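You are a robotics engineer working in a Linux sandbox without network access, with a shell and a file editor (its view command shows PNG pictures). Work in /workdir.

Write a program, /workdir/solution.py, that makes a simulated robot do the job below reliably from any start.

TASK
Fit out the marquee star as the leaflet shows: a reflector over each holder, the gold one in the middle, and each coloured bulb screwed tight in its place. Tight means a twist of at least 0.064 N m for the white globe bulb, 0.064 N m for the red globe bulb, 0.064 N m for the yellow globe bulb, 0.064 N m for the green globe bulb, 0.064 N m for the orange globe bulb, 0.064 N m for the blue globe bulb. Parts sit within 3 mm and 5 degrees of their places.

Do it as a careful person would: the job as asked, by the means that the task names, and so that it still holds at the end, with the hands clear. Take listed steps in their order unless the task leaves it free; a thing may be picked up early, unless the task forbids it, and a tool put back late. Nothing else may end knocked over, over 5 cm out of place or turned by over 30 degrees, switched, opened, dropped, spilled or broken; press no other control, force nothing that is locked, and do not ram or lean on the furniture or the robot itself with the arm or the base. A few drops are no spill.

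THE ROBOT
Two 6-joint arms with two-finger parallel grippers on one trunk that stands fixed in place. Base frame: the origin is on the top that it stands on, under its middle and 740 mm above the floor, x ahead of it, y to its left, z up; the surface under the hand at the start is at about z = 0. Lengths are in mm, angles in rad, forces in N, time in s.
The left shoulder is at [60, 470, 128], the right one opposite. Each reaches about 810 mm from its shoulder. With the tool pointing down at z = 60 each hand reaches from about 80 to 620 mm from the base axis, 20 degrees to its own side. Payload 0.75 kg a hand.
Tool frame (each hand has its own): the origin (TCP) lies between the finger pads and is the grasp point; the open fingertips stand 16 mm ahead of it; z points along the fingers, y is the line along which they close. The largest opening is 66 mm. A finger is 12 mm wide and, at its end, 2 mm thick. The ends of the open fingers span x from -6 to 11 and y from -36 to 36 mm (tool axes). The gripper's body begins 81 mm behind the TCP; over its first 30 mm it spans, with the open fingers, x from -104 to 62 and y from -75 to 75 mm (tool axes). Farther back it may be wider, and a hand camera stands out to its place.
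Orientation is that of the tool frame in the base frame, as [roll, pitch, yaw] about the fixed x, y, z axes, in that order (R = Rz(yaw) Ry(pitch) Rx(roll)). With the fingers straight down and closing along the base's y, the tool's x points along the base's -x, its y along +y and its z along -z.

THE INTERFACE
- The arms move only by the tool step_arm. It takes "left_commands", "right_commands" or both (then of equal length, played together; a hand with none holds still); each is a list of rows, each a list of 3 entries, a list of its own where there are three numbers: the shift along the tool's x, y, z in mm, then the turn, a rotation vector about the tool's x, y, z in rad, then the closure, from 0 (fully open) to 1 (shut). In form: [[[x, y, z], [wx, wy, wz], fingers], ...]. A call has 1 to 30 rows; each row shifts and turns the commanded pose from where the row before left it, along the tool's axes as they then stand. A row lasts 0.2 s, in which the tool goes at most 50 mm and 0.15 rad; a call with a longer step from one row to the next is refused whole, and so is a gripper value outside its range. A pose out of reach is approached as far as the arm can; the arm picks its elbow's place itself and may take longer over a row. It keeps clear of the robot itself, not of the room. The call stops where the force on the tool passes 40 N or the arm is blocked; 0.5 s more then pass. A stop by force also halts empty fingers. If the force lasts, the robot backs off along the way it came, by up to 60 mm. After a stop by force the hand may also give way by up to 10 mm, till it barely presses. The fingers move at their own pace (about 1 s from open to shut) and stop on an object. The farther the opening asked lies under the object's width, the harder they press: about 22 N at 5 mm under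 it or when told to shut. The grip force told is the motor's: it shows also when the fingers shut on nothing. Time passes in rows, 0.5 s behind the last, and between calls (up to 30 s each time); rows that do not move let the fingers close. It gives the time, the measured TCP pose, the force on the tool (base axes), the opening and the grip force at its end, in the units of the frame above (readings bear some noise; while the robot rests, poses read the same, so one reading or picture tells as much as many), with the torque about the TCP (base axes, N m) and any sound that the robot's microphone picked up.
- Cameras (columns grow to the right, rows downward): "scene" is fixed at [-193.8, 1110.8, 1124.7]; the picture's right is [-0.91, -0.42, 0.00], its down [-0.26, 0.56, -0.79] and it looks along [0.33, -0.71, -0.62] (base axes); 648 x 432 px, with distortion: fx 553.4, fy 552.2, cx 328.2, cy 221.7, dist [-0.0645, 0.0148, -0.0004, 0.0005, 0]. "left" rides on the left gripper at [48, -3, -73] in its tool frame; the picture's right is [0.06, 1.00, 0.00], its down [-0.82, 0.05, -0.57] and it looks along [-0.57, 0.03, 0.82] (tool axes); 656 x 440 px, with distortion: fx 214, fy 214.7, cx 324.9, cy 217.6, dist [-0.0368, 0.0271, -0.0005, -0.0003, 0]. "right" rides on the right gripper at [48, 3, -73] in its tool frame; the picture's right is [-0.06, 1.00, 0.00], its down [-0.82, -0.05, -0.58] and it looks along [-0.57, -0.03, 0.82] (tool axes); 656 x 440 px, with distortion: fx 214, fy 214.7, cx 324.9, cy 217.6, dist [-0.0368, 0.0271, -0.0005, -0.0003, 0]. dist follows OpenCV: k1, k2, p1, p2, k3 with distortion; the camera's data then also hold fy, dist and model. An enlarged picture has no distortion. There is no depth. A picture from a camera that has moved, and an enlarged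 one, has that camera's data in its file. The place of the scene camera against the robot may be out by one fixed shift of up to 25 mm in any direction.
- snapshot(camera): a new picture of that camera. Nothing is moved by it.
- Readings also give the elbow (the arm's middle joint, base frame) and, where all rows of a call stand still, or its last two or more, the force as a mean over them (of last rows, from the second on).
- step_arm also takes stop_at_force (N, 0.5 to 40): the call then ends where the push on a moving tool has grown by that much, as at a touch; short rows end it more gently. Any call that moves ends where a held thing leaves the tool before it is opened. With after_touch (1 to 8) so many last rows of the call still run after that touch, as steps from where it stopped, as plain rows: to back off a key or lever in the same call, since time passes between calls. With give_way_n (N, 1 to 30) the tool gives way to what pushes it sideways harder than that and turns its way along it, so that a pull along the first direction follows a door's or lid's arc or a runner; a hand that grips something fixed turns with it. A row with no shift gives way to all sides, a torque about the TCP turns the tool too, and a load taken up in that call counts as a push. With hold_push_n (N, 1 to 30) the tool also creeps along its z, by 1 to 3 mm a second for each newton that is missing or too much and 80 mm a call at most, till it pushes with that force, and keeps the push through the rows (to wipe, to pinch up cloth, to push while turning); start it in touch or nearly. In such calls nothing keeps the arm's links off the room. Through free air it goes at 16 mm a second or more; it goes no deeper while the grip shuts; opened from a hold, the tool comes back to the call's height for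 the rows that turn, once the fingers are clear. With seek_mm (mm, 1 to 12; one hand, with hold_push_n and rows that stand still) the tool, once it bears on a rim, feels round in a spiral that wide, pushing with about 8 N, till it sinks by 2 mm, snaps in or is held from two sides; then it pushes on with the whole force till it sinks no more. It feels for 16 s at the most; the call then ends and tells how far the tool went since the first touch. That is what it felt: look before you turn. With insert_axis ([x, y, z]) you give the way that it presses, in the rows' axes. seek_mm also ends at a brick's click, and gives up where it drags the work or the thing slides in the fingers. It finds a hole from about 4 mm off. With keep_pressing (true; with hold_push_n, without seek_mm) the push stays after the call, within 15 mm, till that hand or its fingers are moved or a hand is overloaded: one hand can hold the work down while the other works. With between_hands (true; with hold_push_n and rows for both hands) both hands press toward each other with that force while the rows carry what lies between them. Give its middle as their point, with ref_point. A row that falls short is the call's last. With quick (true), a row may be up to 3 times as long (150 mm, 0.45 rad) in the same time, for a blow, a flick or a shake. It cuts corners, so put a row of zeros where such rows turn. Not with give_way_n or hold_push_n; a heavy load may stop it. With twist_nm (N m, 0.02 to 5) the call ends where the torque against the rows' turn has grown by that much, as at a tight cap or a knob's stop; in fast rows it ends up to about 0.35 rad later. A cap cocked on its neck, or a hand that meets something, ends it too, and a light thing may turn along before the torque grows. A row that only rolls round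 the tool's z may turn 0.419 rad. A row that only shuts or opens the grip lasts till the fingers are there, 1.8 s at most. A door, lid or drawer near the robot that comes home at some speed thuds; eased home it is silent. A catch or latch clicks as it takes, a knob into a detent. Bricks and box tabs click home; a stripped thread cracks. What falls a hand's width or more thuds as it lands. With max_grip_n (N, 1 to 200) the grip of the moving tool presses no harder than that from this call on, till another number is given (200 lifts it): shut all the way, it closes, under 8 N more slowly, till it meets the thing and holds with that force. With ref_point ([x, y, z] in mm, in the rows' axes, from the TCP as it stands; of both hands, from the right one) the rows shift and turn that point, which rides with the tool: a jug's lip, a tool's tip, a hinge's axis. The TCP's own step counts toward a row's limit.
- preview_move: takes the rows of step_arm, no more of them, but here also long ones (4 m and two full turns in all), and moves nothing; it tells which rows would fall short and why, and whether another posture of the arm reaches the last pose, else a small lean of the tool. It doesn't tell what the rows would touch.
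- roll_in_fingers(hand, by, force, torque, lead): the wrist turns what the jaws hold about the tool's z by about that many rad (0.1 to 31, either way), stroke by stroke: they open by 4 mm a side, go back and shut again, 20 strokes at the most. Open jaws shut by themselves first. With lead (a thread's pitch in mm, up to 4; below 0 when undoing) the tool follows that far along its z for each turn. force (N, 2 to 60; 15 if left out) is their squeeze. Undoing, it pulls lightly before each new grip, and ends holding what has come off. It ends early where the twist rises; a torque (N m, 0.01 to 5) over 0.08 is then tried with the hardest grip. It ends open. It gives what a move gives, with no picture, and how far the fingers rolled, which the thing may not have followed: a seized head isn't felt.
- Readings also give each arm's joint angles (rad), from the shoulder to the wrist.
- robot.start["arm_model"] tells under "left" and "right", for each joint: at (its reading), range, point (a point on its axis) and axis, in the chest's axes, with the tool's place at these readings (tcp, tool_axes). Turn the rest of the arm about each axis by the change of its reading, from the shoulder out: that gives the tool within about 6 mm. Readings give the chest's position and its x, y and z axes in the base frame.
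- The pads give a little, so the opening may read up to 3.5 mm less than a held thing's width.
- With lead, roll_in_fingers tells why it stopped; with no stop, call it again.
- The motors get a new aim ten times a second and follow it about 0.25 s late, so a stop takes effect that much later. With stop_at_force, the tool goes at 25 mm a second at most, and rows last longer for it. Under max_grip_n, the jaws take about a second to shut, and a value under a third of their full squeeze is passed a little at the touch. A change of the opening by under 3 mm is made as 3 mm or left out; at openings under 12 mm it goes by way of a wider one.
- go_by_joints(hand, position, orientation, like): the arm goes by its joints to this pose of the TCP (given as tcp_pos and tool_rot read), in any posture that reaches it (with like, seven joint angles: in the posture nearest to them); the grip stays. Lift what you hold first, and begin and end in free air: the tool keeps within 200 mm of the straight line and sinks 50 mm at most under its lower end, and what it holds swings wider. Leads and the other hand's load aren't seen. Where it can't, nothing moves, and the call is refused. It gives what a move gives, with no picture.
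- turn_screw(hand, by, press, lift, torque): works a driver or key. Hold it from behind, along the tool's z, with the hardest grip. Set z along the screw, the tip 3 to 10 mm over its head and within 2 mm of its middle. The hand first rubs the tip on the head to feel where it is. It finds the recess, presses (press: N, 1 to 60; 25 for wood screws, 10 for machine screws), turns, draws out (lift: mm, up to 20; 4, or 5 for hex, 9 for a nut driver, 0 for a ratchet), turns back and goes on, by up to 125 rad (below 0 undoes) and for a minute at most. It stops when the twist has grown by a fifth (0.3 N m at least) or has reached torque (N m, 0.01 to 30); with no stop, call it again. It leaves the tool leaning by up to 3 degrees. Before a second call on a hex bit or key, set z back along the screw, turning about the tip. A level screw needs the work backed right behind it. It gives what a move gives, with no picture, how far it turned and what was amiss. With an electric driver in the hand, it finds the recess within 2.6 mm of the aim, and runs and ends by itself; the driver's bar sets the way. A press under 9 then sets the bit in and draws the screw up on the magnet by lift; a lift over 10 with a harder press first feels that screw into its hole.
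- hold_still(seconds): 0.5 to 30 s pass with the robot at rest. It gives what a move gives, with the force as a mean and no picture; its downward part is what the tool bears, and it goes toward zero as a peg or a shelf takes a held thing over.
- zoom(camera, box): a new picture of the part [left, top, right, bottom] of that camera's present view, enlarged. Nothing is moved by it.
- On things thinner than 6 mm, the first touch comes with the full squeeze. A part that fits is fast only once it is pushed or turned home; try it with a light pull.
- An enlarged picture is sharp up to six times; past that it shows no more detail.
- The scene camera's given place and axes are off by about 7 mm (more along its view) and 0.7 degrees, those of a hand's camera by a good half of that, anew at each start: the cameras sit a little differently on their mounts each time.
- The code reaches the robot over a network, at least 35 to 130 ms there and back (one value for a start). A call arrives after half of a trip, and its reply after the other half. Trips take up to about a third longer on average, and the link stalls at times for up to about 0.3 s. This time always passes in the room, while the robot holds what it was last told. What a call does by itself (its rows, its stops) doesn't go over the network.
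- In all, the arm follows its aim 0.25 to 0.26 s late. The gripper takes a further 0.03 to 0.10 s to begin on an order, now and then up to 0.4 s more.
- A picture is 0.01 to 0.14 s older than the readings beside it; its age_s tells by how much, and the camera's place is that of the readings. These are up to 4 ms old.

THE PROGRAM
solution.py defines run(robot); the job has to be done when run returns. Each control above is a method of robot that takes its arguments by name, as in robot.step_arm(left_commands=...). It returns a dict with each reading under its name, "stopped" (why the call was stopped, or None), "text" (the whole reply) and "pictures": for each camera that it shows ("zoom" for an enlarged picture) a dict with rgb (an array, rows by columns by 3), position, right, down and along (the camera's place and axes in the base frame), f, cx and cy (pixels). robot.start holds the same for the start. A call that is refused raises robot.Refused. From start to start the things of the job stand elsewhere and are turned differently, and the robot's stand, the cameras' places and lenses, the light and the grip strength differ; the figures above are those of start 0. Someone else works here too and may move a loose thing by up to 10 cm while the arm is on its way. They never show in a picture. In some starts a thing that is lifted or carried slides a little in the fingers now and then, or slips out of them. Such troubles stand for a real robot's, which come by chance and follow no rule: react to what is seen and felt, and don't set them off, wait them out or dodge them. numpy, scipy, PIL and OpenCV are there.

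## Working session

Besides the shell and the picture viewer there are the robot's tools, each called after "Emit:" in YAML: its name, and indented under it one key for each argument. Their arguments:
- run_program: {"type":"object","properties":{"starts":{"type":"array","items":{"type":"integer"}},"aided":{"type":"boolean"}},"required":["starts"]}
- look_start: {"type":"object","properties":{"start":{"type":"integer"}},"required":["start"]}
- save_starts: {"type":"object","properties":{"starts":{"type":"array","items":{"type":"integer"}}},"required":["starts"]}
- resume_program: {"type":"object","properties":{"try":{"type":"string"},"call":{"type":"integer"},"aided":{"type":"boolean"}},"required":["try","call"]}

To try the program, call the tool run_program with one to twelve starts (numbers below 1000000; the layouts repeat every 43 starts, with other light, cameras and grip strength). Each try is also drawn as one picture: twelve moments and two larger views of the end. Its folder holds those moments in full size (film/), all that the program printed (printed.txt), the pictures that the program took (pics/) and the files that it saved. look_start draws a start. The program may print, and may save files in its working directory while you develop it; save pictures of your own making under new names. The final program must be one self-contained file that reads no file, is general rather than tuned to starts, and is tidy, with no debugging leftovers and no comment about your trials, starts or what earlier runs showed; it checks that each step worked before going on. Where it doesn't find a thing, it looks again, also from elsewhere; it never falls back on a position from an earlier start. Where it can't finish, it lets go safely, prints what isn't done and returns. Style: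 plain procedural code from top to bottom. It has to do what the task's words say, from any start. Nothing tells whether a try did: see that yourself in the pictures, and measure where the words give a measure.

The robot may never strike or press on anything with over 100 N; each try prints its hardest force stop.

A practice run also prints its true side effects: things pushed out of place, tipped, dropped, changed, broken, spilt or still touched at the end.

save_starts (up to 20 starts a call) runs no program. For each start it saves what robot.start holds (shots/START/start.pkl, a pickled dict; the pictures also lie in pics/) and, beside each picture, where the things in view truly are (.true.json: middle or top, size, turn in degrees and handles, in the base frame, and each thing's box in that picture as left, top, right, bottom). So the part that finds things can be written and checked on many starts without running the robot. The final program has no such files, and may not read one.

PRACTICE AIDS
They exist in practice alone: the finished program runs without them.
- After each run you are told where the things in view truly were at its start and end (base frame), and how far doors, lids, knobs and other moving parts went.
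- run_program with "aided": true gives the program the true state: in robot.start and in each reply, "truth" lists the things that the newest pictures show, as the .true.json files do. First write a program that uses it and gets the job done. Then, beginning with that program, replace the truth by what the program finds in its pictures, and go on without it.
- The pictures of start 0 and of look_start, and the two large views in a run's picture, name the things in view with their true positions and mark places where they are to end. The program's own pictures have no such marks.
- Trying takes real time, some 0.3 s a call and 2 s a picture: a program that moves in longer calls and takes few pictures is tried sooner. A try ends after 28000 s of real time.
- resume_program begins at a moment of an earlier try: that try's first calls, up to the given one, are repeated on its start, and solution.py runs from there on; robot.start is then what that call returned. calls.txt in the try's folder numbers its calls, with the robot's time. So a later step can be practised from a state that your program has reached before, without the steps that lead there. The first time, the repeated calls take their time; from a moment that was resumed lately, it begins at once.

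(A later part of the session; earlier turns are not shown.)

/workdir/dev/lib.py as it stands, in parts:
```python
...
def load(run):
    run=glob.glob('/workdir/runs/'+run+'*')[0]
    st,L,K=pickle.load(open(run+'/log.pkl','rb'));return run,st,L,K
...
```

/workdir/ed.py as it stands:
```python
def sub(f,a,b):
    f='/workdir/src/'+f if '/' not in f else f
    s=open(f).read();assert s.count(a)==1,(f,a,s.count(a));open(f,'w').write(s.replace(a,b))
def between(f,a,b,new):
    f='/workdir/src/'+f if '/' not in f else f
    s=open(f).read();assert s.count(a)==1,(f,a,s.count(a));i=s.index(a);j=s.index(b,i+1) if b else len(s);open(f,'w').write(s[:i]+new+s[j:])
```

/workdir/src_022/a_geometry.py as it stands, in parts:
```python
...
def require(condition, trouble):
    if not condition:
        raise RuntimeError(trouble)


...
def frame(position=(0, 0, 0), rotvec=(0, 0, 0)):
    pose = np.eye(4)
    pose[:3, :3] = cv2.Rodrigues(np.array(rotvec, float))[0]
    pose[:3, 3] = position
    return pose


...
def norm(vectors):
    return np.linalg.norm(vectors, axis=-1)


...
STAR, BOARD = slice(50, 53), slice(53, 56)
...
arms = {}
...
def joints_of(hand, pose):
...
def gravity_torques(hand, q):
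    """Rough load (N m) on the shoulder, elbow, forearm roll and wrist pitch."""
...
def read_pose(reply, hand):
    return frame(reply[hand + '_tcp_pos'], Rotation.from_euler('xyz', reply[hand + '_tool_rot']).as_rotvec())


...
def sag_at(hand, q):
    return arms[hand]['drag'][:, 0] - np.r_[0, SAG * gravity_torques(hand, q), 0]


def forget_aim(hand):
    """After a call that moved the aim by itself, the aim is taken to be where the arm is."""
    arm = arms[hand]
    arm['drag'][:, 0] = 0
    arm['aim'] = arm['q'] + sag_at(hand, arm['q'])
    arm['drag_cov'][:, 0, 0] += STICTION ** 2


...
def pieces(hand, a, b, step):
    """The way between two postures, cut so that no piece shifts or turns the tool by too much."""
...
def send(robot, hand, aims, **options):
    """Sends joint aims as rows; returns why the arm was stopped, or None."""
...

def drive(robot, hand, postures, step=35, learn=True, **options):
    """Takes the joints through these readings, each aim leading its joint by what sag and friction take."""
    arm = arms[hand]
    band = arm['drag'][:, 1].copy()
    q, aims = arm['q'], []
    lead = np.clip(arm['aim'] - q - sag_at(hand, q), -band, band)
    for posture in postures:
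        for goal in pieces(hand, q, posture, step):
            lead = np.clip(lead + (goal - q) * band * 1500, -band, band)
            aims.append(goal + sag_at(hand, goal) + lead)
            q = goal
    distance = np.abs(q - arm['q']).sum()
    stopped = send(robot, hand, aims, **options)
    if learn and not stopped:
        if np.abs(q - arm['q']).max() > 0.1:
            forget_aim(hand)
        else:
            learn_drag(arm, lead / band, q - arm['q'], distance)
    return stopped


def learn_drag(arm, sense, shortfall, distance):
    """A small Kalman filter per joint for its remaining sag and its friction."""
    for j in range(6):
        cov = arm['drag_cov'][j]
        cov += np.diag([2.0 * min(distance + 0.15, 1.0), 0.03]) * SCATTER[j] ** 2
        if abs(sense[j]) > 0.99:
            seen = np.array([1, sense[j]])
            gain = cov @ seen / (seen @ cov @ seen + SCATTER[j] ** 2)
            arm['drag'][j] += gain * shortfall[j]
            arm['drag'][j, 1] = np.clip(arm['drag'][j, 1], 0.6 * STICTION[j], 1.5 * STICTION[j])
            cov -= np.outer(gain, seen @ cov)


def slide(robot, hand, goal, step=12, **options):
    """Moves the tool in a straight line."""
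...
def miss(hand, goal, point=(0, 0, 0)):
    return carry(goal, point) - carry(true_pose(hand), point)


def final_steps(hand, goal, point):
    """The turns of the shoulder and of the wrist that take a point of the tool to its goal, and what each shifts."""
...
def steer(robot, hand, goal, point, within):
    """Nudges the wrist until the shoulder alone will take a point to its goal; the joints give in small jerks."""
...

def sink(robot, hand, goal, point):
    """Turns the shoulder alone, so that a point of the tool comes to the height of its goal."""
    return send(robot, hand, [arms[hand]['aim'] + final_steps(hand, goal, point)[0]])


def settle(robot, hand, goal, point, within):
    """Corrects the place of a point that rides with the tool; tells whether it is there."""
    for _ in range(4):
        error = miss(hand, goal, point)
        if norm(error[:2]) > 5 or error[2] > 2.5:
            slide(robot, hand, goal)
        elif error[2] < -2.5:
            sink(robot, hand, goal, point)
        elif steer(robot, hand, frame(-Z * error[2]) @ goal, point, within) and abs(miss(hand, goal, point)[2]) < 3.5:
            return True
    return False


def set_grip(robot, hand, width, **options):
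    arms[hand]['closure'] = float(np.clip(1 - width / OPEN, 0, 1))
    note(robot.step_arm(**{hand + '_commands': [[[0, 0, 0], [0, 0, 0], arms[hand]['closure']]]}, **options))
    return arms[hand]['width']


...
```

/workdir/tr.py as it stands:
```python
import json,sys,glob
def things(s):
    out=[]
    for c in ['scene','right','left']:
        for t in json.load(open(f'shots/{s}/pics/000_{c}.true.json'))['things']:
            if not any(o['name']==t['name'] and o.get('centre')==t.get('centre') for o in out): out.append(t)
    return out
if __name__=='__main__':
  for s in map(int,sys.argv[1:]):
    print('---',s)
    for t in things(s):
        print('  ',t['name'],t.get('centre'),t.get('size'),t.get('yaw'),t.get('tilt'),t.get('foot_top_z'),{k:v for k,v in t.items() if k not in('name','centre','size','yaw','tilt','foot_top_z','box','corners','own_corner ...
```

```bash
cd /workdir && cat src/g_bulbs.py; cat mk.sh res.sh; ls dev; cat dev/lib.py
```

```text
# ---------------------------------------------------------------- the bulbs

def bulb_grip(angle, side):
    """The fingers take a bulb by its globe, its cap that far from their direction and that far round from the camera."""
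    return frame([1.5, 0, 3]) @ swing(Z, -heading(side * DEG) * np.sin(angle * DEG) - Z * np.cos(angle * DEG))


# With the first grips the camera sees the cap go into a holder; the others only serve to lay a bulb down better.
FITTING_GRIPS = [(abs(angle - 32) / 40 + abs(side) / 50, bulb_grip(angle, side))
                 for side in (0, 25, -25) for angle in (32, 38, 26, 44)]
TURNING_GRIPS = [(abs(angle - 75) / 100 + abs(side) / 150, bulb_grip(angle, side))
                 for side in (0, 28, -28, 180, 152, -152) for angle in (75, 60, 90, 105, 45, 120, 135)]
LYING_TILT = 64 * DEG
# A screwing stroke: the wrist's angles at its start and end, and how much farther it may go to finish.
STROKE_START, STROKE_END, FOLLOW_THROUGH = -2.8, 2.1, 0.75
# The rise of the twist that ends a stroke, and the twist that has to show, friction included, on a tight bulb (N m).
TWIST_STOP, TWIST_TIGHT = 0.13, 0.16


def view_globe(robot, hand, bulb, distance, facing=None, dip=0.0):
    """An enlarged picture of a bulb; takes over where its globe is."""
    place = bulb['pose'][:3, 3]
    pose = viewpoint(hand, place, distance, facing, dip)
    require(pose is not None, 'a bulb is out of sight')
    travel(robot, hand, pose)
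    pictures = look(robot, hand, place, 55)
    centre = search_globe(pictures, bulb['colour'], place)
    kp('globe', pictures, bulb['colour'], place, centre)  # DEV
    if centre is None:
        forget(bulb)
    require(centre is not None, 'the bulb is no longer where it was')
    bulb['pose'] = frame(centre - place) @ bulb['pose']
    return pictures[1], centre


def examine_bulb(robot, bulb):
    """Finds how a bulb stands or lies, from above and from beside it."""
    hand = nearest_hand(bulb['pose'][:3, 3])
    use(robot, hand)
    above, centre = view_globe(robot, hand, bulb, 70)
    if norm(carry(placed(BOARD), RACK_HOLES + Z * COLLAR_END) - centre).min() < 7:
        bulb['pose'] = frame(centre)
        return
    axes = axes_between(48 * DEG, 140 * DEG)
    bulb['pose'] = search_axis([above], [centre], bulb['colour'], axes)[0]
    out = outward(hand, centre)
    across = (np.arctan2(*bulb['pose'][1::-1, 2]) - out) % np.pi - np.pi / 2
    beside, second = view_globe(robot, hand, bulb, 55, out + across, 20 * DEG)
    bulb['pose'], counts = search_axis([above, beside], [centre, second], bulb['colour'], axes)
    say('lies', bulb['pose'][:3, 3], 'tilt %.0f way %.0f' % (tilt_of(bulb['pose']) / DEG, np.arctan2(*bulb['pose'][1::-1, 2]) / DEG), counts.ravel())  # DEV


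def plan_turning(hand, bulb):
    """The tool pose that lays the held bulb down best for a grip that fits it."""
    best = (np.inf, None)
    for number, place in enumerate(free_places(bulb)):
        for way in np.arange(0, 360, 15) * DEG:
            spot = frame(place + Z * GLOBE, Z * way)
            cost = number / 10 + min(3, *(cost + holding(hand, grip, spot @ turn(Y, LYING_TILT), OPENING['bulb'], [bulb], least=10)[0]
                                           for cost, grip in FITTING_GRIPS[:2]))
            for more_tilt in np.array([3, 20, 40]) * DEG:
                if cost + 3 * more_tilt < best[0]:
                    more, tool = holding(hand, bulb['grip'], spot @ turn(Y, LYING_TILT + more_tilt), RELEASE['bulb'], [bulb])
                    best = min(best, (cost + 3 * more_tilt + more, tool), key=lambda entry: entry[0])
        if best[0] < 1.6 + number / 5:
            break
    say('turning cost %.2f' % best[0], number)  # DEV
    return best[1]


def set_in(robot, hand, holder):
    """Lowers the held bulb's cap into a holder; tells whether it is in."""
    bulb = arms[hand]['held']
    line_up(robot, hand, holder, CAP_END)
    for _ in range(3):
        sink(robot, hand, tool_over(hand, holder, BULB_SET_IN - 2.5), carry(bulb['grip'], -Z * CAP_END))
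        measure_held(robot, hand)
        globe, tip = offset_from(holder, bulb['pose']), offset_from(holder, bulb['pose'] @ frame(-Z * CAP_END))
        say('set in: globe', globe, 'tip', tip)  # DEV
        if norm(tip[:2]) > 2.5 or tilt_of(bulb['pose']) > 9 * DEG:
            return False
        if globe[2] < BULB_SET_IN + 1.3:
            return True
    return False


def insert_bulb(robot, bulb, holder):
    """Takes a bulb to its holder and leaves it standing there, laying it down first if its grip does not serve."""
    for _ in range(4):
        examine_bulb(robot, bulb)
        hand = pick_up(robot, bulb, holder_pose(holder, BULB_SET_IN), FITTING_GRIPS, TURNING_GRIPS)
        cap = -bulb['grip'][:3, 2]
        if cap[0] > 0.3 and cap[2] > 0.6 and carry_to(robot, hand, holder, CAP_END):
            break
        put_down(robot, hand, plan_turning(hand, bulb))
    else:
        raise RuntimeError('the bulb could not be taken by a grip that fits it')
    for _ in range(4):
        if set_in(robot, hand, holder):
            break
        lift_again(robot, hand)
    else:
        raise RuntimeError('the cap did not go into its holder')
    let_go(robot, hand)
    bulb['seat'] = frame(HOLDERS[holder] + Z * BULB_SET_IN)


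def roll(robot, hand, angle, step=0.4, **options):
    """Turns the tool about its own axis; returns why it was stopped, or None."""
    arm = arms[hand]
    count = int(abs(angle) / step) + 1
    rows = [[[0, 0, 0], [0, 0, angle / count], arm['closure']]] * count
    stopped = note(robot.step_arm(**{hand + '_commands': rows}, **options))['stopped']
    arm['aim'] = arm['aim'] + np.eye(6)[5] * angle
    if stopped:
        forget_aim(hand)
    return stopped


def twist_on(hand):
    """The torque that works against screwing in."""
    reply = arms[hand]['reply']
    return -read_pose(reply, hand)[:3, 2] @ reply[hand + '_torque']


def screwing_pose(hand, centre, wrist):
    """The tool upright round a globe, with its last joint at this angle."""
    pose = tool_pose(centre + Z * 2, outward(hand, centre))
    return pose @ turn(Z, wrist - readings_for(hand, pose)[5])


def above_globe(hand, centre, wrist):
    """A pose over a globe, leaning a little so that the arm reaches it."""
    lean = swing(-Z, heading(outward(hand, centre)) * 0.15 - Z)
    return frame(centre + Z * 42) @ lean @ frame(-centre) @ screwing_pose(hand, centre, wrist)


def globe_height(robot, hand, bulb, holder):
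    """How high the globe of a bulb that stands in a holder is over the holder's top."""
    picture = look(robot, hand, bulb['pose'][:3, 3], 32)[1]
    centre = find_globe(picture, bulb['colour'], bulb['pose'][:3, 3])
    offset = np.full(3, np.inf) if centre is None else offset_from(holder, frame(centre))
    kp('on', [picture], bulb['colour'], centre); say('globe on', picture['call'], offset)  # DEV
    standing = norm(offset[:2]) < 4.5 and offset[2] < CAP_END + 1
    if not standing:
        forget(bulb)
    require(standing, 'the bulb does not stand in its holder')
    bulb['seat'] = frame(HOLDERS[holder] + Z * offset[2])
    return offset[2]


def stroke(robot, hand, holder, height):
    """Grips the globe, turns it on and lets go; tells whether the twist rose to tight.

    A stop on torque sets the wrist back, so a plain turn has to follow, in which the light grip slips."""
    arm = arms[hand]
    goal = screwing_pose(hand, holder_pose(holder, height)[:3, 3], arm['q'][5])
    settle(robot, hand, goal, Z * 2, 1.0)
    rep(hand, 'settled', goal, Z * 2)  # DEV
    set_grip(robot, hand, 0, max_grip_n=10)
    require(grips_it(hand, 'bulb'), 'the fingers did not close on the bulb')
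    if height > BULB_SET_IN - 3:
        sink(robot, hand, raised(true_pose(hand), -2.5), Z * 2)
    start, tight = arm['q'][5], False
    stopped = roll(robot, hand, STROKE_END - start, twist_nm=TWIST_STOP)
    rep(hand, 'stroke %.2f' % (arm['q'][5] - start))  # DEV
    if stopped and height < BULB_HOME + 5:
        roll(robot, hand, FOLLOW_THROUGH, 0.1)
        tight = twist_on(hand) > TWIST_TIGHT
        rep(hand, 'twist %.2f' % twist_on(hand))  # DEV
        doubt_star(1.0)
    elif stopped:
        roll(robot, hand, max(STROKE_START - arm['q'][5], -2.0))
    set_grip(robot, hand, RELEASE['bulb'])
    return tight


def screw_in(robot, bulb, holder):
    """Screws a bulb home stroke by stroke, until the twist has risen and the globe is all the way down."""
    centre = holder_pose(holder, BULB_SET_IN)[:3, 3]
    hand = max(HANDS, key=lambda hand: readings_for(hand, screwing_pose(hand, centre, 0))[2])
    use(robot, hand)
    set_grip(robot, hand, RELEASE['bulb'])
    travel(robot, hand, above_globe(hand, centre, STROKE_START))
    height = globe_height(robot, hand, bulb, holder)
    move_on(robot, hand, screwing_pose(hand, holder_pose(holder, height + 2)[:3, 3], STROKE_START))
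    for _ in range(10):
        height = globe_height(robot, hand, bulb, holder)
        if stroke(robot, hand, holder, height) and globe_height(robot, hand, bulb, holder) < BULB_HOME + 2:
            bulb['tight'] = True
            break
        roll(robot, hand, STROKE_START - arms[hand]['q'][5])
    move_on(robot, hand, above_globe(hand, bulb['pose'][:3, 3], arms[hand]['q'][5]))
    require(bulb.get('tight'), 'the bulb did not get tight')


def bulb_in(holder):
    return next((bulb for bulb in parts('bulb', COLOURS[holder]) if bulb['seat'] is not None), None)


def is_tight(holder):
    return bulb_in(holder) is not None and bulb_in(holder).get('tight', False)


def fit_bulb(robot, holder):
    if bulb_in(holder) is None:
        insert_bulb(robot, loose_parts(robot, 'bulb', COLOURS[holder])[0], holder)
    screw_in(robot, bulb_in(holder), holder)
#!/bin/bash
./build.sh src/*.py dev/common.py "$@" && python3 -m pyflakes solution.py 2>/dev/null | grep -v "_LOG\|redefinition" | head
#!/bin/bash
# res.sh RUN CALL : dev build that resumes from a checkpoint
cat > dev/_res.py <<EOT

def wake_arms(robot): resume(robot,'$1/cp_$2')
def get_bearings(robot): pass
EOT
./mk.sh dev/_res.py
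base.py
cal.py
common.py
e1.py
e2.py
e3.py
e4.py
e5.py
e6.py
e7.py
e8.py
e9.py
harness.py
kin0.py
lib.py
x1.py
import sys,pickle,glob,os
for f in sorted(glob.glob('/workdir/src/*.py')): exec(compile(open(f).read(),f,'exec'))
np.set_printoptions(precision=2,suppress=True,linewidth=220)
def load(run):
    run=glob.glob('/workdir/runs/'+run+'*')[0]
    st,L,K=pickle.load(open(run+'/log.pkl','rb'));return run,st,L,K
def data_of(run,L,i):
    k,p=list(L[i][2]['pictures'].items())[0]
    F=sorted((f for f in glob.glob(run+'/pics/*.png') if '/000_' not in f),key=lambda f:int(os.path.basename(f).split('_')[0]))
    f=F[-sum(len(l[2].get('pictures') or ()) for l in L[i:])];assert k in f,(f,k)
    return dict(p,rgb=cv2.imread(f)[...,::-1].copy())
def grid(ims,cols,out='/workdir/pics/m.png',scale=1):
    h=max(i.shape[0] for i in ims);w=max(i.shape[1] for i in ims);rows=-(-len(ims)//cols)
    W=np.zeros((h*rows,w*cols,3),np.uint8)
    for k,i in enumerate(ims): W[h*(k//cols):h*(k//cols)+i.shape[0],w*(k%cols):w*(k%cols)+i.shape[1]]=i
    cv2.imwrite(out,cv2.resize(W,None,fx=scale,fy=scale,interpolation=cv2.INTER_AREA)[...,::-1])
def dots(im,px,col=(0,255,0),r=1):
    for u in px.reshape(-1,2):
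        if np.isfinite(u).all() and abs(u).max()<3000: cv2.circle(im,(int(u[0]*16),int(u[1]*16)),int(16*r),col,-1,cv2.LINE_AA,4)
    return im
def img(p): return np.ascontiguousarray(np.clip(p['rgb'],0,255).astype(np.uint8))
class Fake:
    def __init__(s,st): s.start=st
    def go_by_joints(s,**k): return s.start
def restore(run,L,k):
    """k = keep record from kp -> pictures"""
    for h in HANDS: arms[h]['mount']=k[3][h]
    belief['mean']=k[4].copy();P=[]
    for m in k[2]:
        p=as_picture(data_of(run,L,m['call']),m['hand'],m['zoom']);p.update(m);P.append(p)
    return P
def show(p,kind=None,pose=None,crop=None):
    im=img(p)
    if pose is not None:
        for _,_,px in outline(kind,pose,p): dots(im,px)
    return im
def say(*a): pass
def kp(*a): pass
def rep(*a): pass
def from_cp(path):
    b,a,t,extra=pickle.load(open(glob.glob('/workdir/runs/'+path+'.pkl')[0],'rb'));belief.update(b);arms.update(a);things[:]=t
def kl(*a): pass
def restore_look(run,L,K,call):
    k=[k for k in K if k[1]=='look' and k[2][0]['call']==call][0]
    p=restore(run,L,k)[0];belief['cov']=k[5].copy();things[:]=k[6];return p
def show_marks(p,k=1):
    im=cv2.resize(np.clip(255*(p['rgb']/255)**.7,0,255).astype(np.uint8),None,fx=k,fy=k,interpolation=cv2.INTER_CUBIC)
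    for sh,(kind,c) in zip(masked_for(p),landmarks(p['pose'][:3,3],belief['mean'])):
        px=project(p,c).reshape(-1,2)
        if len(px): dots(im,(px[in_view(sh,px)]+.5)*k-.5,r=.5*k)
    return im
for _h in HANDS: arms.setdefault(_h,{"q":np.zeros(6),"width":66.0})
```

```bash
cd /workdir && cat t45.py; echo ------; cat dev/common.py; echo ------; cat dev/harness.py | head -60; ls runs | tail -8; ls runs/022*start17 | head -20; cat ed.py
```

```text
exec(open('dev/lib.py').read())
import re,time
run,st,L,K=load(sys.argv[1]);wake_arms(Fake(st));looks={k[2][0]['call']:k for k in K if k[1]=='look'}
a,b=int(sys.argv[2]),int(sys.argv[3]);first=min(c for c in looks if c>=a)
old={};doubt={}
for l in open(run+'/out.txt'):
    m=re.match(r'\[(\d+) .*look \w+ (\d+) \[(.*)\]',l)
    if m: old[int(m[2])]=np.array(m[3].split(),int).reshape(-1,2)
    m=re.match(r'\[(\d+) \d+\] (twist|stroke)',l)
    if m: doubt[int(m[1])]=1.0
def say(*a): print('   ',cur,*a)
restore_look(run,L,K,first)
for h in HANDS: arms[h]['q']=joints_of(h,read_pose([l for l in L[:first] if h+'_tcp_pos' in l[2]][-1][2],h))
SH=[];S=[];t0=time.time()
for cur in range(first,min(b,len(L))):
    if 'left_tcp_pos' in L[cur][2] and L[cur][0] not in('snapshot','zoom'): note(L[cur][2])
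    if cur in doubt: doubt_star(doubt[cur])
    if cur in looks:
        keep=dict(belief);p=restore_look(run,L,K,cur);oldpose=p['pose'];belief.update(keep);p['pose']=camera_pose(p)
        for t in things:
            if t['seat'] is not None: t['pose']=placed(STAR)@t['seat']
            elif norm(t['pose'][:3,3]-oldpose[:3,3])<105: t['pose']=p['pose']@inverse(oldpose)@t['pose']
        c=locate(p);SH.append(show_marks(p,2)[:500]) if str(cur) in sys.argv[4:] else 0;o=old[cur][[0,1,5]].sum(0);n=c[:3].sum(0)
        if n[1]>40: S.append((cur,o[0]/max(o[1],1),n[0]/n[1]))
S=np.array(S);print(sys.argv[1],len(S),'old',np.percentile(S[:,1],[5,25,50]),'new',np.percentile(S[:,2],[5,25,50]),'poor',[(int(s[0]),round(s[2],2)) for s in S if s[2]<.45],'t %.0f'%(time.time()-t0))
if SH: grid(SH,1)
------

def kp(tag,P,*a): keep(tag,[{k:v for k,v in p.items() if k in('hand','q','width','zoom','f','centre','dist','pose','call')} for p in P],{h:arms[h]['mount'] for h in HANDS},belief['mean'].copy(),*a)
_as_picture=as_picture
def as_picture(*a,**k):
    p=_as_picture(*a,**k);p['call']=len(_LOG)-1;return p
def dev_truth(robot):
    T=robot.start['truth'];s=[t for t in T if t['name']=='marquee star'][0]
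    M=placed(STAR)@frame(-(np.array(s['centre'])-[23.6,0,0])*[1,1,0])
    return [(t['name'].split()[0],'bulb' if 'bulb' in t['name'] else 'reflector',carry(M,t['centre']),t['tilt']) for t in T if 'bulb' in t['name'] or 'reflector' in t['name']]
def rep(hand,tag,goal=None,pt=(0,0,0)):
    r=arms[hand]['reply'];say(tag,'tcp',carry(true_pose(hand),pt),'miss',miss(hand,goal,pt) if goal is not None else '','F',np.array(r[hand+'_ft_force']),'T',np.array(r[hand+'_torque']),'w',r[hand+'_grip_width'],r[hand+'_grasp_force'],r.get('sound',''))
def watch(robot,hand,pt,tag,radius=35):
    P=look(robot,hand,pt,radius);kp(tag,P);say('watch',tag,P[1]['call'])
def tru(r,name):
    return [(t['centre'],t['yaw'],t['tilt']) for t in r.get('truth',[]) if t['name'].startswith(name)]
import copy as _copy
def kl(p): keep('look',[{k:v for k,v in p.items() if k in('hand','q','width','zoom','f','centre','dist','pose','call')}],{h:arms[h]['mount'] for h in HANDS},belief['mean'].copy(),belief['cov'].copy(),_copy.deepcopy(things))
------


import pickle as _pickle, time as _time, traceback as _tb
np.set_printoptions(precision=2, suppress=True, linewidth=220)
_OUT = open('out.txt', 'w')
_LOG = []
_KEEP = []
def say(*a):
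    print('[%d %.0f]' % (len(_LOG), arms['left']['reply']['time'] if arms.get('left', {}).get('reply') else 0), *a, file=_OUT, flush=True)
def keep(*a): _KEEP.append((len(_LOG),) + a)
def checkpoint(name, extra=None):
    slim = {h: {k: ({a: b for a, b in v.items() if a != 'pictures'} if k == 'reply' else v) for k, v in arms[h].items()} for h in arms}
    _pickle.dump((belief, slim, things, extra), open('cp_%s.pkl' % name, 'wb')); say('CHECKPOINT', name, 'after call', len(_LOG))
def resume(robot, path):
    b, a, t, extra = _pickle.load(open('/workdir/runs/' + path + '.pkl', 'rb'))
    belief.update(b); arms.update(a); things[:] = t
    return extra
class _Rec:
    def __init__(s, r): s._r = r; s.start = r.start; s.Refused = r.Refused
    def __getattr__(s, name):
        def call(**kw):
            r = getattr(s._r, name)(**kw)
            slim = dict(r)
            if r.get('pictures'): slim['pictures'] = {k: {a: b for a, b in p.items() if a != 'rgb'} for k, p in r['pictures'].items()}
            _LOG.append((name, kw, slim, {h: np.array(arms[h].get('aim', np.zeros(6))) for h in arms}))
            if r.get('stopped'): say('STOPPED', name, r['stopped'])
            return r
        return call
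_run = run
def run(robot):
    try: _run(_Rec(robot))
    except Exception: say(_tb.format_exc()); print('CRASH', _tb.format_exc()[-300:])
    _pickle.dump((robot.start, _LOG, _KEEP), open('log.pkl', 'wb'))
020_start5
021_start17
022_start0
022_start14
022_start17
022_start23
022_start4
022_start5
calls.txt
cp_116.pkl
cp_144.pkl
cp_162.pkl
cp_224.pkl
cp_229.pkl
cp_329.pkl
cp_376.pkl
cp_446.pkl
cp_468.pkl
cp_542.pkl
cp_562.pkl
cp_62.pkl
cp_630.pkl
cp_674.pkl
cp_712.pkl
cp_784.pkl
cp_791.pkl
cp_817.pkl
cp_843.pkl
def sub(f,a,b):
    f='/workdir/src/'+f if '/' not in f else f
    s=open(f).read();assert s.count(a)==1,(f,a,s.count(a));open(f,'w').write(s.replace(a,b))
def between(f,a,b,new):
    f='/workdir/src/'+f if '/' not in f else f
    s=open(f).read();assert s.count(a)==1,(f,a,s.count(a));i=s.index(a);j=s.index(b,i+1) if b else len(s);open(f,'w').write(s[:i]+new+s[j:])
```

```bash
cd /workdir && cat sm.py ctx.py cl.py; grep -h "set in:" runs/022*/printed.txt | head -60
```

```text
import sys,glob,re
for f in sorted(glob.glob('/workdir/runs/%s*/out.txt'%sys.argv[1])):
    L=open(f).read().splitlines();print('---',f.split('/')[-2],L[-1][:12], 'twists',' '.join(re.search(r'twist (\S+)',l)[1] for l in L if '] twist' in l))
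    last=''
    for l in L:
        if '===' in l: last=l.split('=== ')[1]
        if 'TROUBLE' in l or 'Error' in l or ('STOPPED' in l and 'torque grew' not in l): print('  ',last,'|',l[:190])
    p=open(f.replace('out.txt','printed.txt')).read()
    if 'Not done' in p: print('   ',' '.join(l for l in p.splitlines() if 'Not done' in l))
import sys,glob,re
f=glob.glob('/workdir/runs/%s*/out.txt'%sys.argv[1])[0];a,b=int(sys.argv[2]),int(sys.argv[3]);skip=sys.argv[4] if len(sys.argv)>4 else ' look '
for l in open(f):
    m=re.match(r'\[(\d+) ',l)
    if m and a<=int(m[1])<=b and not re.search(skip,l): print(l.rstrip()[:150])
exec(open('dev/lib.py').read())
# cl.py RUN a b : raw calls
run,st,L,K=load(sys.argv[1])
for i in range(int(sys.argv[2]),int(sys.argv[3])+1):
    n,kw,r,aim=L[i]
    h='left' if 'left_commands' in kw else 'right' if 'right_commands' in kw else None
    if h is None: continue
    rows=kw[h+'_commands'];q=joints_of(h,read_pose(r,h))
    print(i,h[0],len(rows),'pos',np.array(r[h+'_tcp_pos']),'q',q,'lead',np.round((aim[h]-q)*1e3).astype(int),'F',np.round(r[h+'_ft_force']).astype(int),'Tz',r[h+'_torque'][2],'w',r[h+'_grip_width'],(r['stopped'] or '')[30:70])
```

```bash
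cd /workdir && ls runs/022_start17 | grep -v cp_; grep -h "seated" runs/022*/out.txt | cut -c1-80 | head -40; grep -h "set in:" runs/022*/out.txt | cut -c1-100 | head -70; tail -30 runs/022_start17/printed.txt | cut -c1-300
```

```text
calls.txt
film
film.png
log.pkl
out.txt
pics
printed.txt
solution.py
[64 92] seated 0 [-0.44  0.43  1.54] 0.1
[98 130] seated 5 [-0.04 -0.23  0.7 ] 0.3
[139 167] seated 1 [-0.38 -0.25  0.88] 0.2
[182 201] seated 4 [ 0.23 -0.04  1.22] 0.2
[232 237] seated 2 [ 0.4  -0.3   0.92] 0.2
[267 266] seated 3 [-0.83  0.08  1.39] 0.1
[63 82] seated 0 [-0.09 -0.06  1.38] 0.1
[96 116] seated 5 [ 0.06 -0.32  1.34] 0.1
[123 145] seated 1 [-0.11 -1.79  0.26] 0.3
[153 175] seated 4 [ 0.55 -0.69  1.21] 0.2
[184 202] seated 2 [0.04 0.04 1.68] 0.2
[214 230] seated 3 [0.13 0.41 1.66] 0.1
[62 76] seated 0 [-0.04 -0.5   1.36] 0.1
[90 101] seated 5 [0.31 0.24 1.47] 0.1
[116 128] seated 1 [ 0.35 -0.56  0.8 ] 0.0
[144 154] seated 4 [-0.02 -1.35  0.54] 0.3
[224 212] seated 2 [-0.05 -0.49  0.76] 0.2
[329 356] seated 3 [-0.28 -0.15  1.07] 0.2
[66 89] seated 0 [-0.92  0.26  1.44] 0.1
[185 217] seated 1 [0.58 0.44 1.06] 0.1
[294 310] seated 4 [-0.58 -0.26  1.02] 0.2
[323 335] seated 2 [-0.08  0.44  1.06] 0.2
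[374 399] seated 3 [ 0.37 -0.43  0.8 ] 0.2
[473 541] seated 5 [-0.17 -0.51  1.4 ] 0.2
[65 82] seated 0 [-0.18  0.05  1.18] 0.2
[91 109] seated 5 [-0.45 -0.43  1.39] 0.4
[119 139] seated 1 [0.36 0.09 0.92] 0.2
[144 169] seated 4 [0.09 0.2  0.6 ] 0.3
[166 188] seated 2 [ 0.08 -0.04  0.96] 0.3
[197 215] seated 3 [-0.15  0.22  0.95] 0.3
[65 84] seated 0 [-0.44  0.1   1.49] 0.2
[180 182] seated 5 [ 0.57 -0.56  1.74] 0.3
[206 208] seated 1 [-0.16  0.05  1.25] 0.2
[236 237] seated 4 [-0.3  -0.94  0.33] 0.3
[263 262] seated 2 [-0.14  0.19  1.48] 0.1
[289 288] seated 3 [-0.45  0.19  0.7 ] 0.3
[322 336] set in: globe [-0.6  -0.01 32.46] tip [-0.07  0.01 -3.33]
[390 422] set in: globe [ 0.43  1.23 35.54] tip [ 0.84  1.11 -0.25]
[393 424] set in: globe [ 0.16  1.   39.1 ] tip [0.14 1.96 3.31]
[478 524] set in: globe [ 1.24 -0.58 37.02] tip [ 1.23 -0.82  1.22]
[481 526] set in: globe [ 1.56 -0.13 37.59] tip [ 1.39 -0.54  1.79]
[484 527] set in: globe [ 2.56  0.98 37.15] tip [ 2.04 -0.16  1.37]
[567 634] set in: globe [ 0.56 -0.43 36.92] tip [-0.59 -0.01  1.14]
[570 635] set in: globe [ 0.13  0.6  37.07] tip [-0.56  0.15  1.28]
[634 704] set in: globe [ 0.18  1.29 36.94] tip [0.02 0.81 1.14]
[637 706] set in: globe [ 0.56  2.59 37.07] tip [0.01 0.88 1.31]
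[670 744] set in: globe [ 0.85  1.99 35.66] tip [ 0.18  1.77 -0.13]
[673 746] set in: globe [ 1.78  2.46 35.74] tip [ 0.14  2.05 -0.02]
[713 790] set in: globe [-2.9  -1.17 35.59] tip [-3.31 -1.49 -0.2 ]
[727 798] set in: globe [ 0.94  0.33 36.74] tip [0.71 0.12 0.94]
[853 952] set in: globe [-0.67  1.26 33.84] tip [-0.38 -2.02 -1.8 ]
[245 260] set in: globe [-0.57  0.08 32.67] tip [-0.08  0.03 -3.13]
[317 348] set in: globe [-0.01 -0.09 32.48] tip [ 0.42 -0.26 -3.32]
[410 468] set in: globe [-0.92  0.78 31.66] tip [-1.14  0.51 -4.13]
[505 582] set in: globe [-0.99  0.2  36.28] tip [-1.86  0.37  0.49]
[508 583] set in: globe [-0.59  0.78 36.6 ] tip [-1.49  0.31  0.82]
[511 584] set in: globe [-0.96  1.01 36.87] tip [-1.3   0.53  1.08]
[520 588] set in: globe [ 1.93  1.68 35.07] tip [ 2.54 -3.7  -0.31]
[564 645] set in: globe [-0.5   1.76 34.54] tip [-0.11  1.77 -1.25]
[567 646] set in: globe [ 0.31  1.85 33.95] tip [-0.17  1.67 -1.85]
[717 834] set in: globe [ 1.86  0.59 35.92] tip [ 0.48 -0.57  0.17]
[720 835] set in: globe [ 0.06  4.3  32.96] tip [-1.68  3.09 -2.78]
[733 841] set in: globe [ 0.99  1.09 45.26] tip [0.69 1.47 9.46]
[736 842] set in: globe [-0.39  1.84 32.66] tip [-1.42  1.5  -3.13]
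[365 391] set in: globe [-0.79 -1.19 35.03] tip [-0.93 -1.14 -0.77]
[401 434] set in: globe [ 0.39 -0.63 42.79] tip [ 0.23 -0.49  6.99]
[404 435] set in: globe [ 0.45 -1.64 34.71] tip [-0.09 -2.11 -1.09]
[407 436] set in: globe [-0.43 -0.91 32.17] tip [-0.19 -0.17 -3.62]
[497 560] set in: globe [-0.17  0.03 32.86] tip [-0.22 -0.32 -2.94]
[591 683] set in: globe [-0.21 -0.19 31.76] tip [-0.54  0.12 -4.04]
[657 770] set in: globe [ 1.43  0.07 33.2 ] tip [-1.19  0.93 -2.49]
[743 874] set in: globe [ 1.12 -0.01 31.88] tip [ 1.39 -0.64 -3.91]
[516 598] set in: globe [ 0.25 -0.45 32.5 ] tip [ 0.18 -0.88 -3.3 ]
[590 686] set in: globe [ 0.32  2.35 45.99] tip [ 0.92  2.66 10.2 ]
[603 692] set in: globe [-0.37  0.53 32.32] tip [-0.16  0.36 -3.48]
[727 860] set in: globe [ 0.09 -0.5  32.18] tip [-1.03 -0.72 -3.61]
[822 994] set in: globe [ 1.22  1.61 35.92] tip [0.62 1.6  0.12]
[825 995] set in: globe [-0.31  2.03 36.19] tip [-1.25  2.    0.4 ]
[936 1140] set in: globe [-0.35  0.1  32.86] tip [-0.25  0.06 -2.94]
[1046 1277] set in: globe [ 0.65  0.87 32.83] tip [-0.52 -0.34 -2.93]
[231 249] set in: globe [ 0.05 -1.03 32.23] tip [-1.18 -1.05 -3.55]
[298 326] set in: globe [-0.35 -0.01 32.03] tip [-0.62 -0.96 -3.76]
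[370 416] set in: globe [ 0.35  0.88 33.82] tip [ 0.15 -0.86 -1.94]
[447 512] set in: globe [-0.09  0.33 39.44] tip [-0.48 -0.2   3.65]
[450 513] set in: globe [-1.11  0.29 38.  ] tip [-1.68 -0.2   2.2 ]
[453 514] set in: globe [ 0.42 -2.2  32.25] tip [ 0.66 -2.25 -3.55]
[582 682] set in: globe [ 0.32 -0.5  33.52] tip [-0.1  -1.11 -2.27]
[346 353] set in: globe [ 1.33  1.48 35.28] tip [ 0.1  -1.53 -0.37]
[349 355] set in: globe [ 0.1  -0.62 32.33] tip [ 0.13 -0.11 -3.47]
[454 494] set in: globe [-0.35  0.06 32.89] tip [-0.57 -0.45 -2.91]
[544 606] set in: globe [ 1.33  0.82 32.94] tip [ 0.8   0.17 -2.85]
[654 758] set in: globe [ 0.48 -0.12 32.28] tip [ 0.65 -0.15 -3.52]
[772 907] set in: globe [ 0.49  0.84 33.42] tip [-0.06 -0.79 -2.34]
[868 1038] set in: globe [-0.21 -0.23 32.34] tip [ 0.47 -0.18 -3.46]
fit_reflector: the part does not show in the fingers
fit_reflector: the part is no longer where it was
fit_bulb: the part does not show in the fingers
fit_bulb: the part does not show in the fingers
fit_bulb: the part does not show in the fingers
fit_bulb: the fingers did not close on the bulb
fit_bulb: the bulb is no longer where it was
fit_bulb: the bulb is no longer where it was
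fit_bulb: the bulb is no longer where it was
fit_bulb: the bulb is no longer where it was
fit_bulb: the bulb is no longer where it was
fit_bulb: the bulb is no longer where it was
fit_bulb: the bulb is no longer where it was
fit_bulb: the bulb is no longer where it was
Not done: the blue bulb.
```

```bash
cd /workdir && cat > p1.py <<'EOF'
from ed import *
f='a_geometry.py'
sub(f,'''def forget_aim(hand):''','''def friction_scale(hand, q):
    """The shoulder's friction grows with its load."""
    return np.r_[1, 0.47 + 0.076 * abs(gravity_torques(hand, q)[0]), 1, 1, 1, 1]


def forget_aim(hand):''')
between(f,'''    band = arm['drag'][:, 1].copy()
    q, aims''','''def learn_drag''','''    q, aims = arm['q'], []
    scale = friction_scale(hand, q)
    sense = np.clip((arm['aim'] - q - sag_at(hand, q)) / arm['drag'][:, 1] / scale, -1, 1)
    for posture in postures:
        for goal in pieces(hand, q, posture, step):
            sense, scale = np.clip(sense + (goal - q) * 1500, -1, 1), friction_scale(hand, goal)
            aims.append(goal + sag_at(hand, goal) + sense * scale * arm['drag'][:, 1])
            q = goal
    distance = np.abs(q - arm['q']).sum()
    stopped = send(robot, hand, aims, **options)
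    if not stopped:
        if np.abs(q - arm['q']).max() > 0.1:
            forget_aim(hand)
        else:
            learn_drag(arm, sense, scale, q - arm['q'], distance)
    return stopped


''')
sub(f,"def drive(robot, hand, postures, step=35, learn=True, **options):","def drive(robot, hand, postures, step=35, **options):")
sub(f,"def learn_drag(arm, sense, shortfall, distance):","def learn_drag(arm, sense, scale, shortfall, distance):")
sub(f,"seen = np.array([1, sense[j]])","seen = np.array([1, sense[j] * scale[j]])")
between(f,'def sink(robot','def settle','''def aim_to_sink(hand):
    """The present aim, with the shoulder's at the edge where it gives way downward."""
    arm = arms[hand]
    aim = arm['aim'].copy()
    edge = arm['q'] + sag_at(hand, arm['q']) + friction_scale(hand, arm['q']) * arm['drag'][:, 1]
    aim[1] = np.clip(aim[1], edge[1] - 0.003, edge[1] + 0.008)
    return aim


def sink(robot, hand, goal, point):
    """Turns the shoulder alone, so that a point of the tool comes down to the height of its goal."""
    return send(robot, hand, [aim_to_sink(hand) + final_steps(hand, goal, point)[0]])


''')
between(f,'def settle','def set_grip','''def settle(robot, hand, goal, point, within):
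    """Corrects the place of a point that rides with the tool, as far as the soft joints allow."""
    for _ in range(4):
        error = miss(hand, goal, point)
        if norm(error[:2]) > 5 or error[2] > 2.5:
            slide(robot, hand, goal)
        elif error[2] < -2.5:
            sink(robot, hand, goal, point)
        elif steer(robot, hand, frame(-Z * error[2]) @ goal, point, within) and abs(miss(hand, goal, point)[2]) < 3.5:
            break
    require(norm(miss(hand, goal, point)) < 7, 'the hand did not get to its place')


''')
EOF
python3 p1.py; grep -n "stopped\|learn=" src/*.py | grep -v "^src/a_"; grep -h STOPPED runs/02*/out.txt | cut -c1-170 | sed 's/^\[[0-9 ]*\]//; s/[0-9.]\+/N/g' | sort | uniq -c
```

```text
src/d_paths.py:110:    stopped = drive(robot, hand, max(ways, key=lambda entry: entry[0])[1])
src/d_paths.py:111:    require(not stopped, stopped)
src/f_handling.py:65:    stopped = slide(robot, hand, goal)
src/f_handling.py:66:    require(not stopped, stopped)
src/g_bulbs.py:111:    """Turns the tool about its own axis; returns why it was stopped, or None."""
src/g_bulbs.py:115:    stopped = note(robot.step_arm(**{hand + '_commands': rows}, **options))['stopped']
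src/g_bulbs.py:117:    if stopped:
src/g_bulbs.py:119:    return stopped
src/g_bulbs.py:167:    stopped = roll(robot, hand, STROKE_END - start, twist_nm=TWIST_STOP)
src/g_bulbs.py:169:    if stopped and height < BULB_HOME + 5:
src/g_bulbs.py:174:    elif stopped:
      3  STOPPED step_arm stopped in row N (left hand): the force on the tool passed its limit at N N (the readings are from after the stop); the commanded pose is now 
      1  STOPPED step_arm stopped in row N (left hand): the held thing left the tool; the commanded pose is now the measured one
     17  STOPPED step_arm stopped in row N (left hand): the torque grew by the amount asked; the commanded pose is now the measured one
      1  STOPPED step_arm stopped in row N (right hand): the arm was blocked (hand on something outside); the commanded pose is now the measured one
     14  STOPPED step_arm stopped in row N (right hand): the arm was blocked (upper arm on something outside); the commanded pose is now the measured one
      3  STOPPED step_arm stopped in row N (right hand): the force on the tool passed its limit at N N (the readings are from after the stop); the commanded pose is n
      2  STOPPED step_arm stopped in row N (right hand): the force on the tool passed its limit at N N (the readings are from after the stop); the commanded pose is no
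      7  STOPPED step_arm stopped in row N (right hand): the force on the tool passed its limit at N N (the readings are from after the stop); the commanded pose is now
      3  STOPPED step_arm stopped in row N (right hand): the held thing left the tool; the commanded pose is now the measured one
     26  STOPPED step_arm stopped in row N (right hand): the torque grew by the amount asked; the commanded pose is now the measured one
```

View /workdir/start0/pics/000_scene.png

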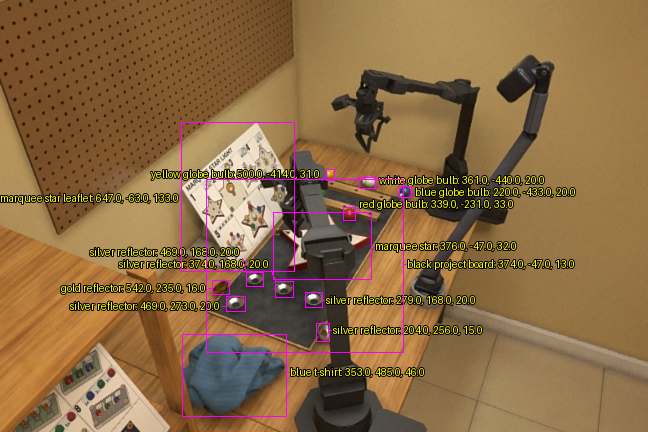

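```bash
cd /workdir && cat tr2.py; ls shots | tr '\n' ' '; python3 - <<'EOF'
exec(open('dev/lib.py').read())
for r in (0,4,5,14,17,23):
    f=sorted(glob.glob('runs/022_start%d/cp_*.pkl'%r),key=lambda s:int(s.split('_')[-1][:-4]))[1]
    b=pickle.load(open(f,'rb'))[0];print(r,b['mean'][STAR]*[1,1,57.3],b['mean'][BOARD]*[1,1,57.3])
EOF
```

```text
from tr import *
import sys
for s in map(int,sys.argv[1:]):
    T=things(s)
    print('---',s, [ (t['name'][8:],t['centre'],t.get('yaw')) for t in T if t['name'].startswith('marquee')], [(t['name'],t['centre']) for t in T if not any(k in t['name'] for k in ['marquee','bulb','reflector','board'])])
    print('   R',' '.join('%s(%d,%d,%d|t%d)'%(t['name'][0],*t['centre'],t['tilt']) for t in T if 'reflector' in t['name']))
    print('   B',' '.join('%s(%d,%d,%d|t%d)'%(t['name'][0],*t['centre'],t['tilt']) for t in T if 'bulb' in t['name']))
0 1 10 11 12 13 14 15 16 17 18 19 2 20 21 22 23 24 25 26 27 28 29 3 4 5 6 7 8 9 0 [345.61 -47.91  -0.53] [367.05 -47.7   -0.33]
4 [354.37 -41.78   0.72] [375.7  -40.36   0.74]
5 [351.99 -44.48   0.08] [373.37 -44.64   0.29]
14 [350.21 -50.4   -0.47] [371.59 -50.75  -0.34]
17 [358.93 -46.77   0.39] [380.38 -46.89   0.45]
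23 [351.88 -50.38  -0.26] [373.16 -50.54  -0.1 ]
```

```bash
cd /workdir && cat > t46.py <<'EOF'
exec(open('dev/lib.py').read())
for run in sorted(glob.glob('runs/0[12]*')):
    if not os.path.exists(run+'/log.pkl'): continue
    try: st,L,K=pickle.load(open(run+'/log.pkl','rb'))
    except Exception: continue
    out=[];small=[]
    for i,l in enumerate(L):
        n,kw,r=l[:3]
        if n!='step_arm': continue
        h='left' if 'left_commands' in kw else 'right';rows=kw[h+'_commands']
        if all(np.abs(w[0]).max()==0 and w[1][0]==0 and w[1][2]>0 for w in rows) and rows[0][2]==1 and not r['stopped']:
            a=sum(w[1][2] for w in rows);tw=-read_pose(r,h)[:3,2]@r[h+'_torque'];lead=(l[3][h][5]+a-joints_of(h,read_pose(r,h))[5])*1e3 if len(l)>3 else np.nan
            (out if a>1 else small).append('%s%.2f/%.0f'%(h[0],tw,lead))
    if out or small: print(run[5:],' '.join(out[:16]),'| small',' '.join(small[:30]))
EOF
python3 t46.py | cut -c1-520
```

```text
020_start17 r0.03/13 r0.05/8 r0.03/5 r0.00/27 r0.02/28 r0.02/30 l0.05/16 l0.05/16 l0.00/15 | small r0.09/40 r0.12/31 r0.15/31 r0.11/35 l0.15/28 l0.15/33 l0.16/30 l0.12/33 l0.13/30 l0.16/44 l0.13/26
022_start0 r-0.01/11 r0.03/14 r0.04/13 r0.04/8 r0.05/12 r-0.01/9 | small r0.23/34 r0.27/34
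022_start14 r0.05/16 r0.03/7 r0.01/9 r0.03/18 r0.02/28 r0.05/22 r-0.01/30 r-0.02/26 r0.02/32 | small r0.17/27 r0.24/27 r0.23/40
022_start17 r-0.01/18 r0.02/17 r0.04/9 r-0.03/23 r0.03/23 r0.04/19 l0.02/9 l0.02/9 l0.03/4 l0.02/15 l-0.02/10 l0.05/8 r0.03/44 r0.02/32 r0.04/41 | small r0.24/33 r0.32/43 l0.23/59 l0.31/44 r0.27/61
022_start23 r0.03/21 r0.00/23 r0.00/20 r0.01/41 r0.02/41 r0.07/37 l-0.02/1 l0.01/4 l0.02/5 l0.03/29 l0.05/33 l-0.01/32 r0.05/27 r-0.03/33 r0.02/37 | small r0.23/53 r0.28/42 l0.29/43 l0.37/42 r0.22/32
022_start4 r0.02/16 r0.01/8 r0.01/18 r0.00/32 r0.05/31 r0.05/35 r0.04/32 r-0.00/30 r0.02/31 l0.06/17 l0.03/18 l0.02/6 l-0.01/10 l0.02/11 l-0.01/8 l0.01/8 | small r0.24/47 r0.20/38 r0.28/72
022_start5 r0.01/18 r0.03/15 r0.04/11 l0.02/9 l0.02/13 l0.03/16 r-0.00/33 r0.05/29 r0.02/30 l0.05/30 l0.04/26 l0.02/27 r0.03/14 r-0.00/13 r0.03/13 | small r0.15/23 r0.16/40 l0.14/21 l0.08/25 l0.14/34 l0.21/34 r0.27/40 l0.20/26 r0.19/41
```

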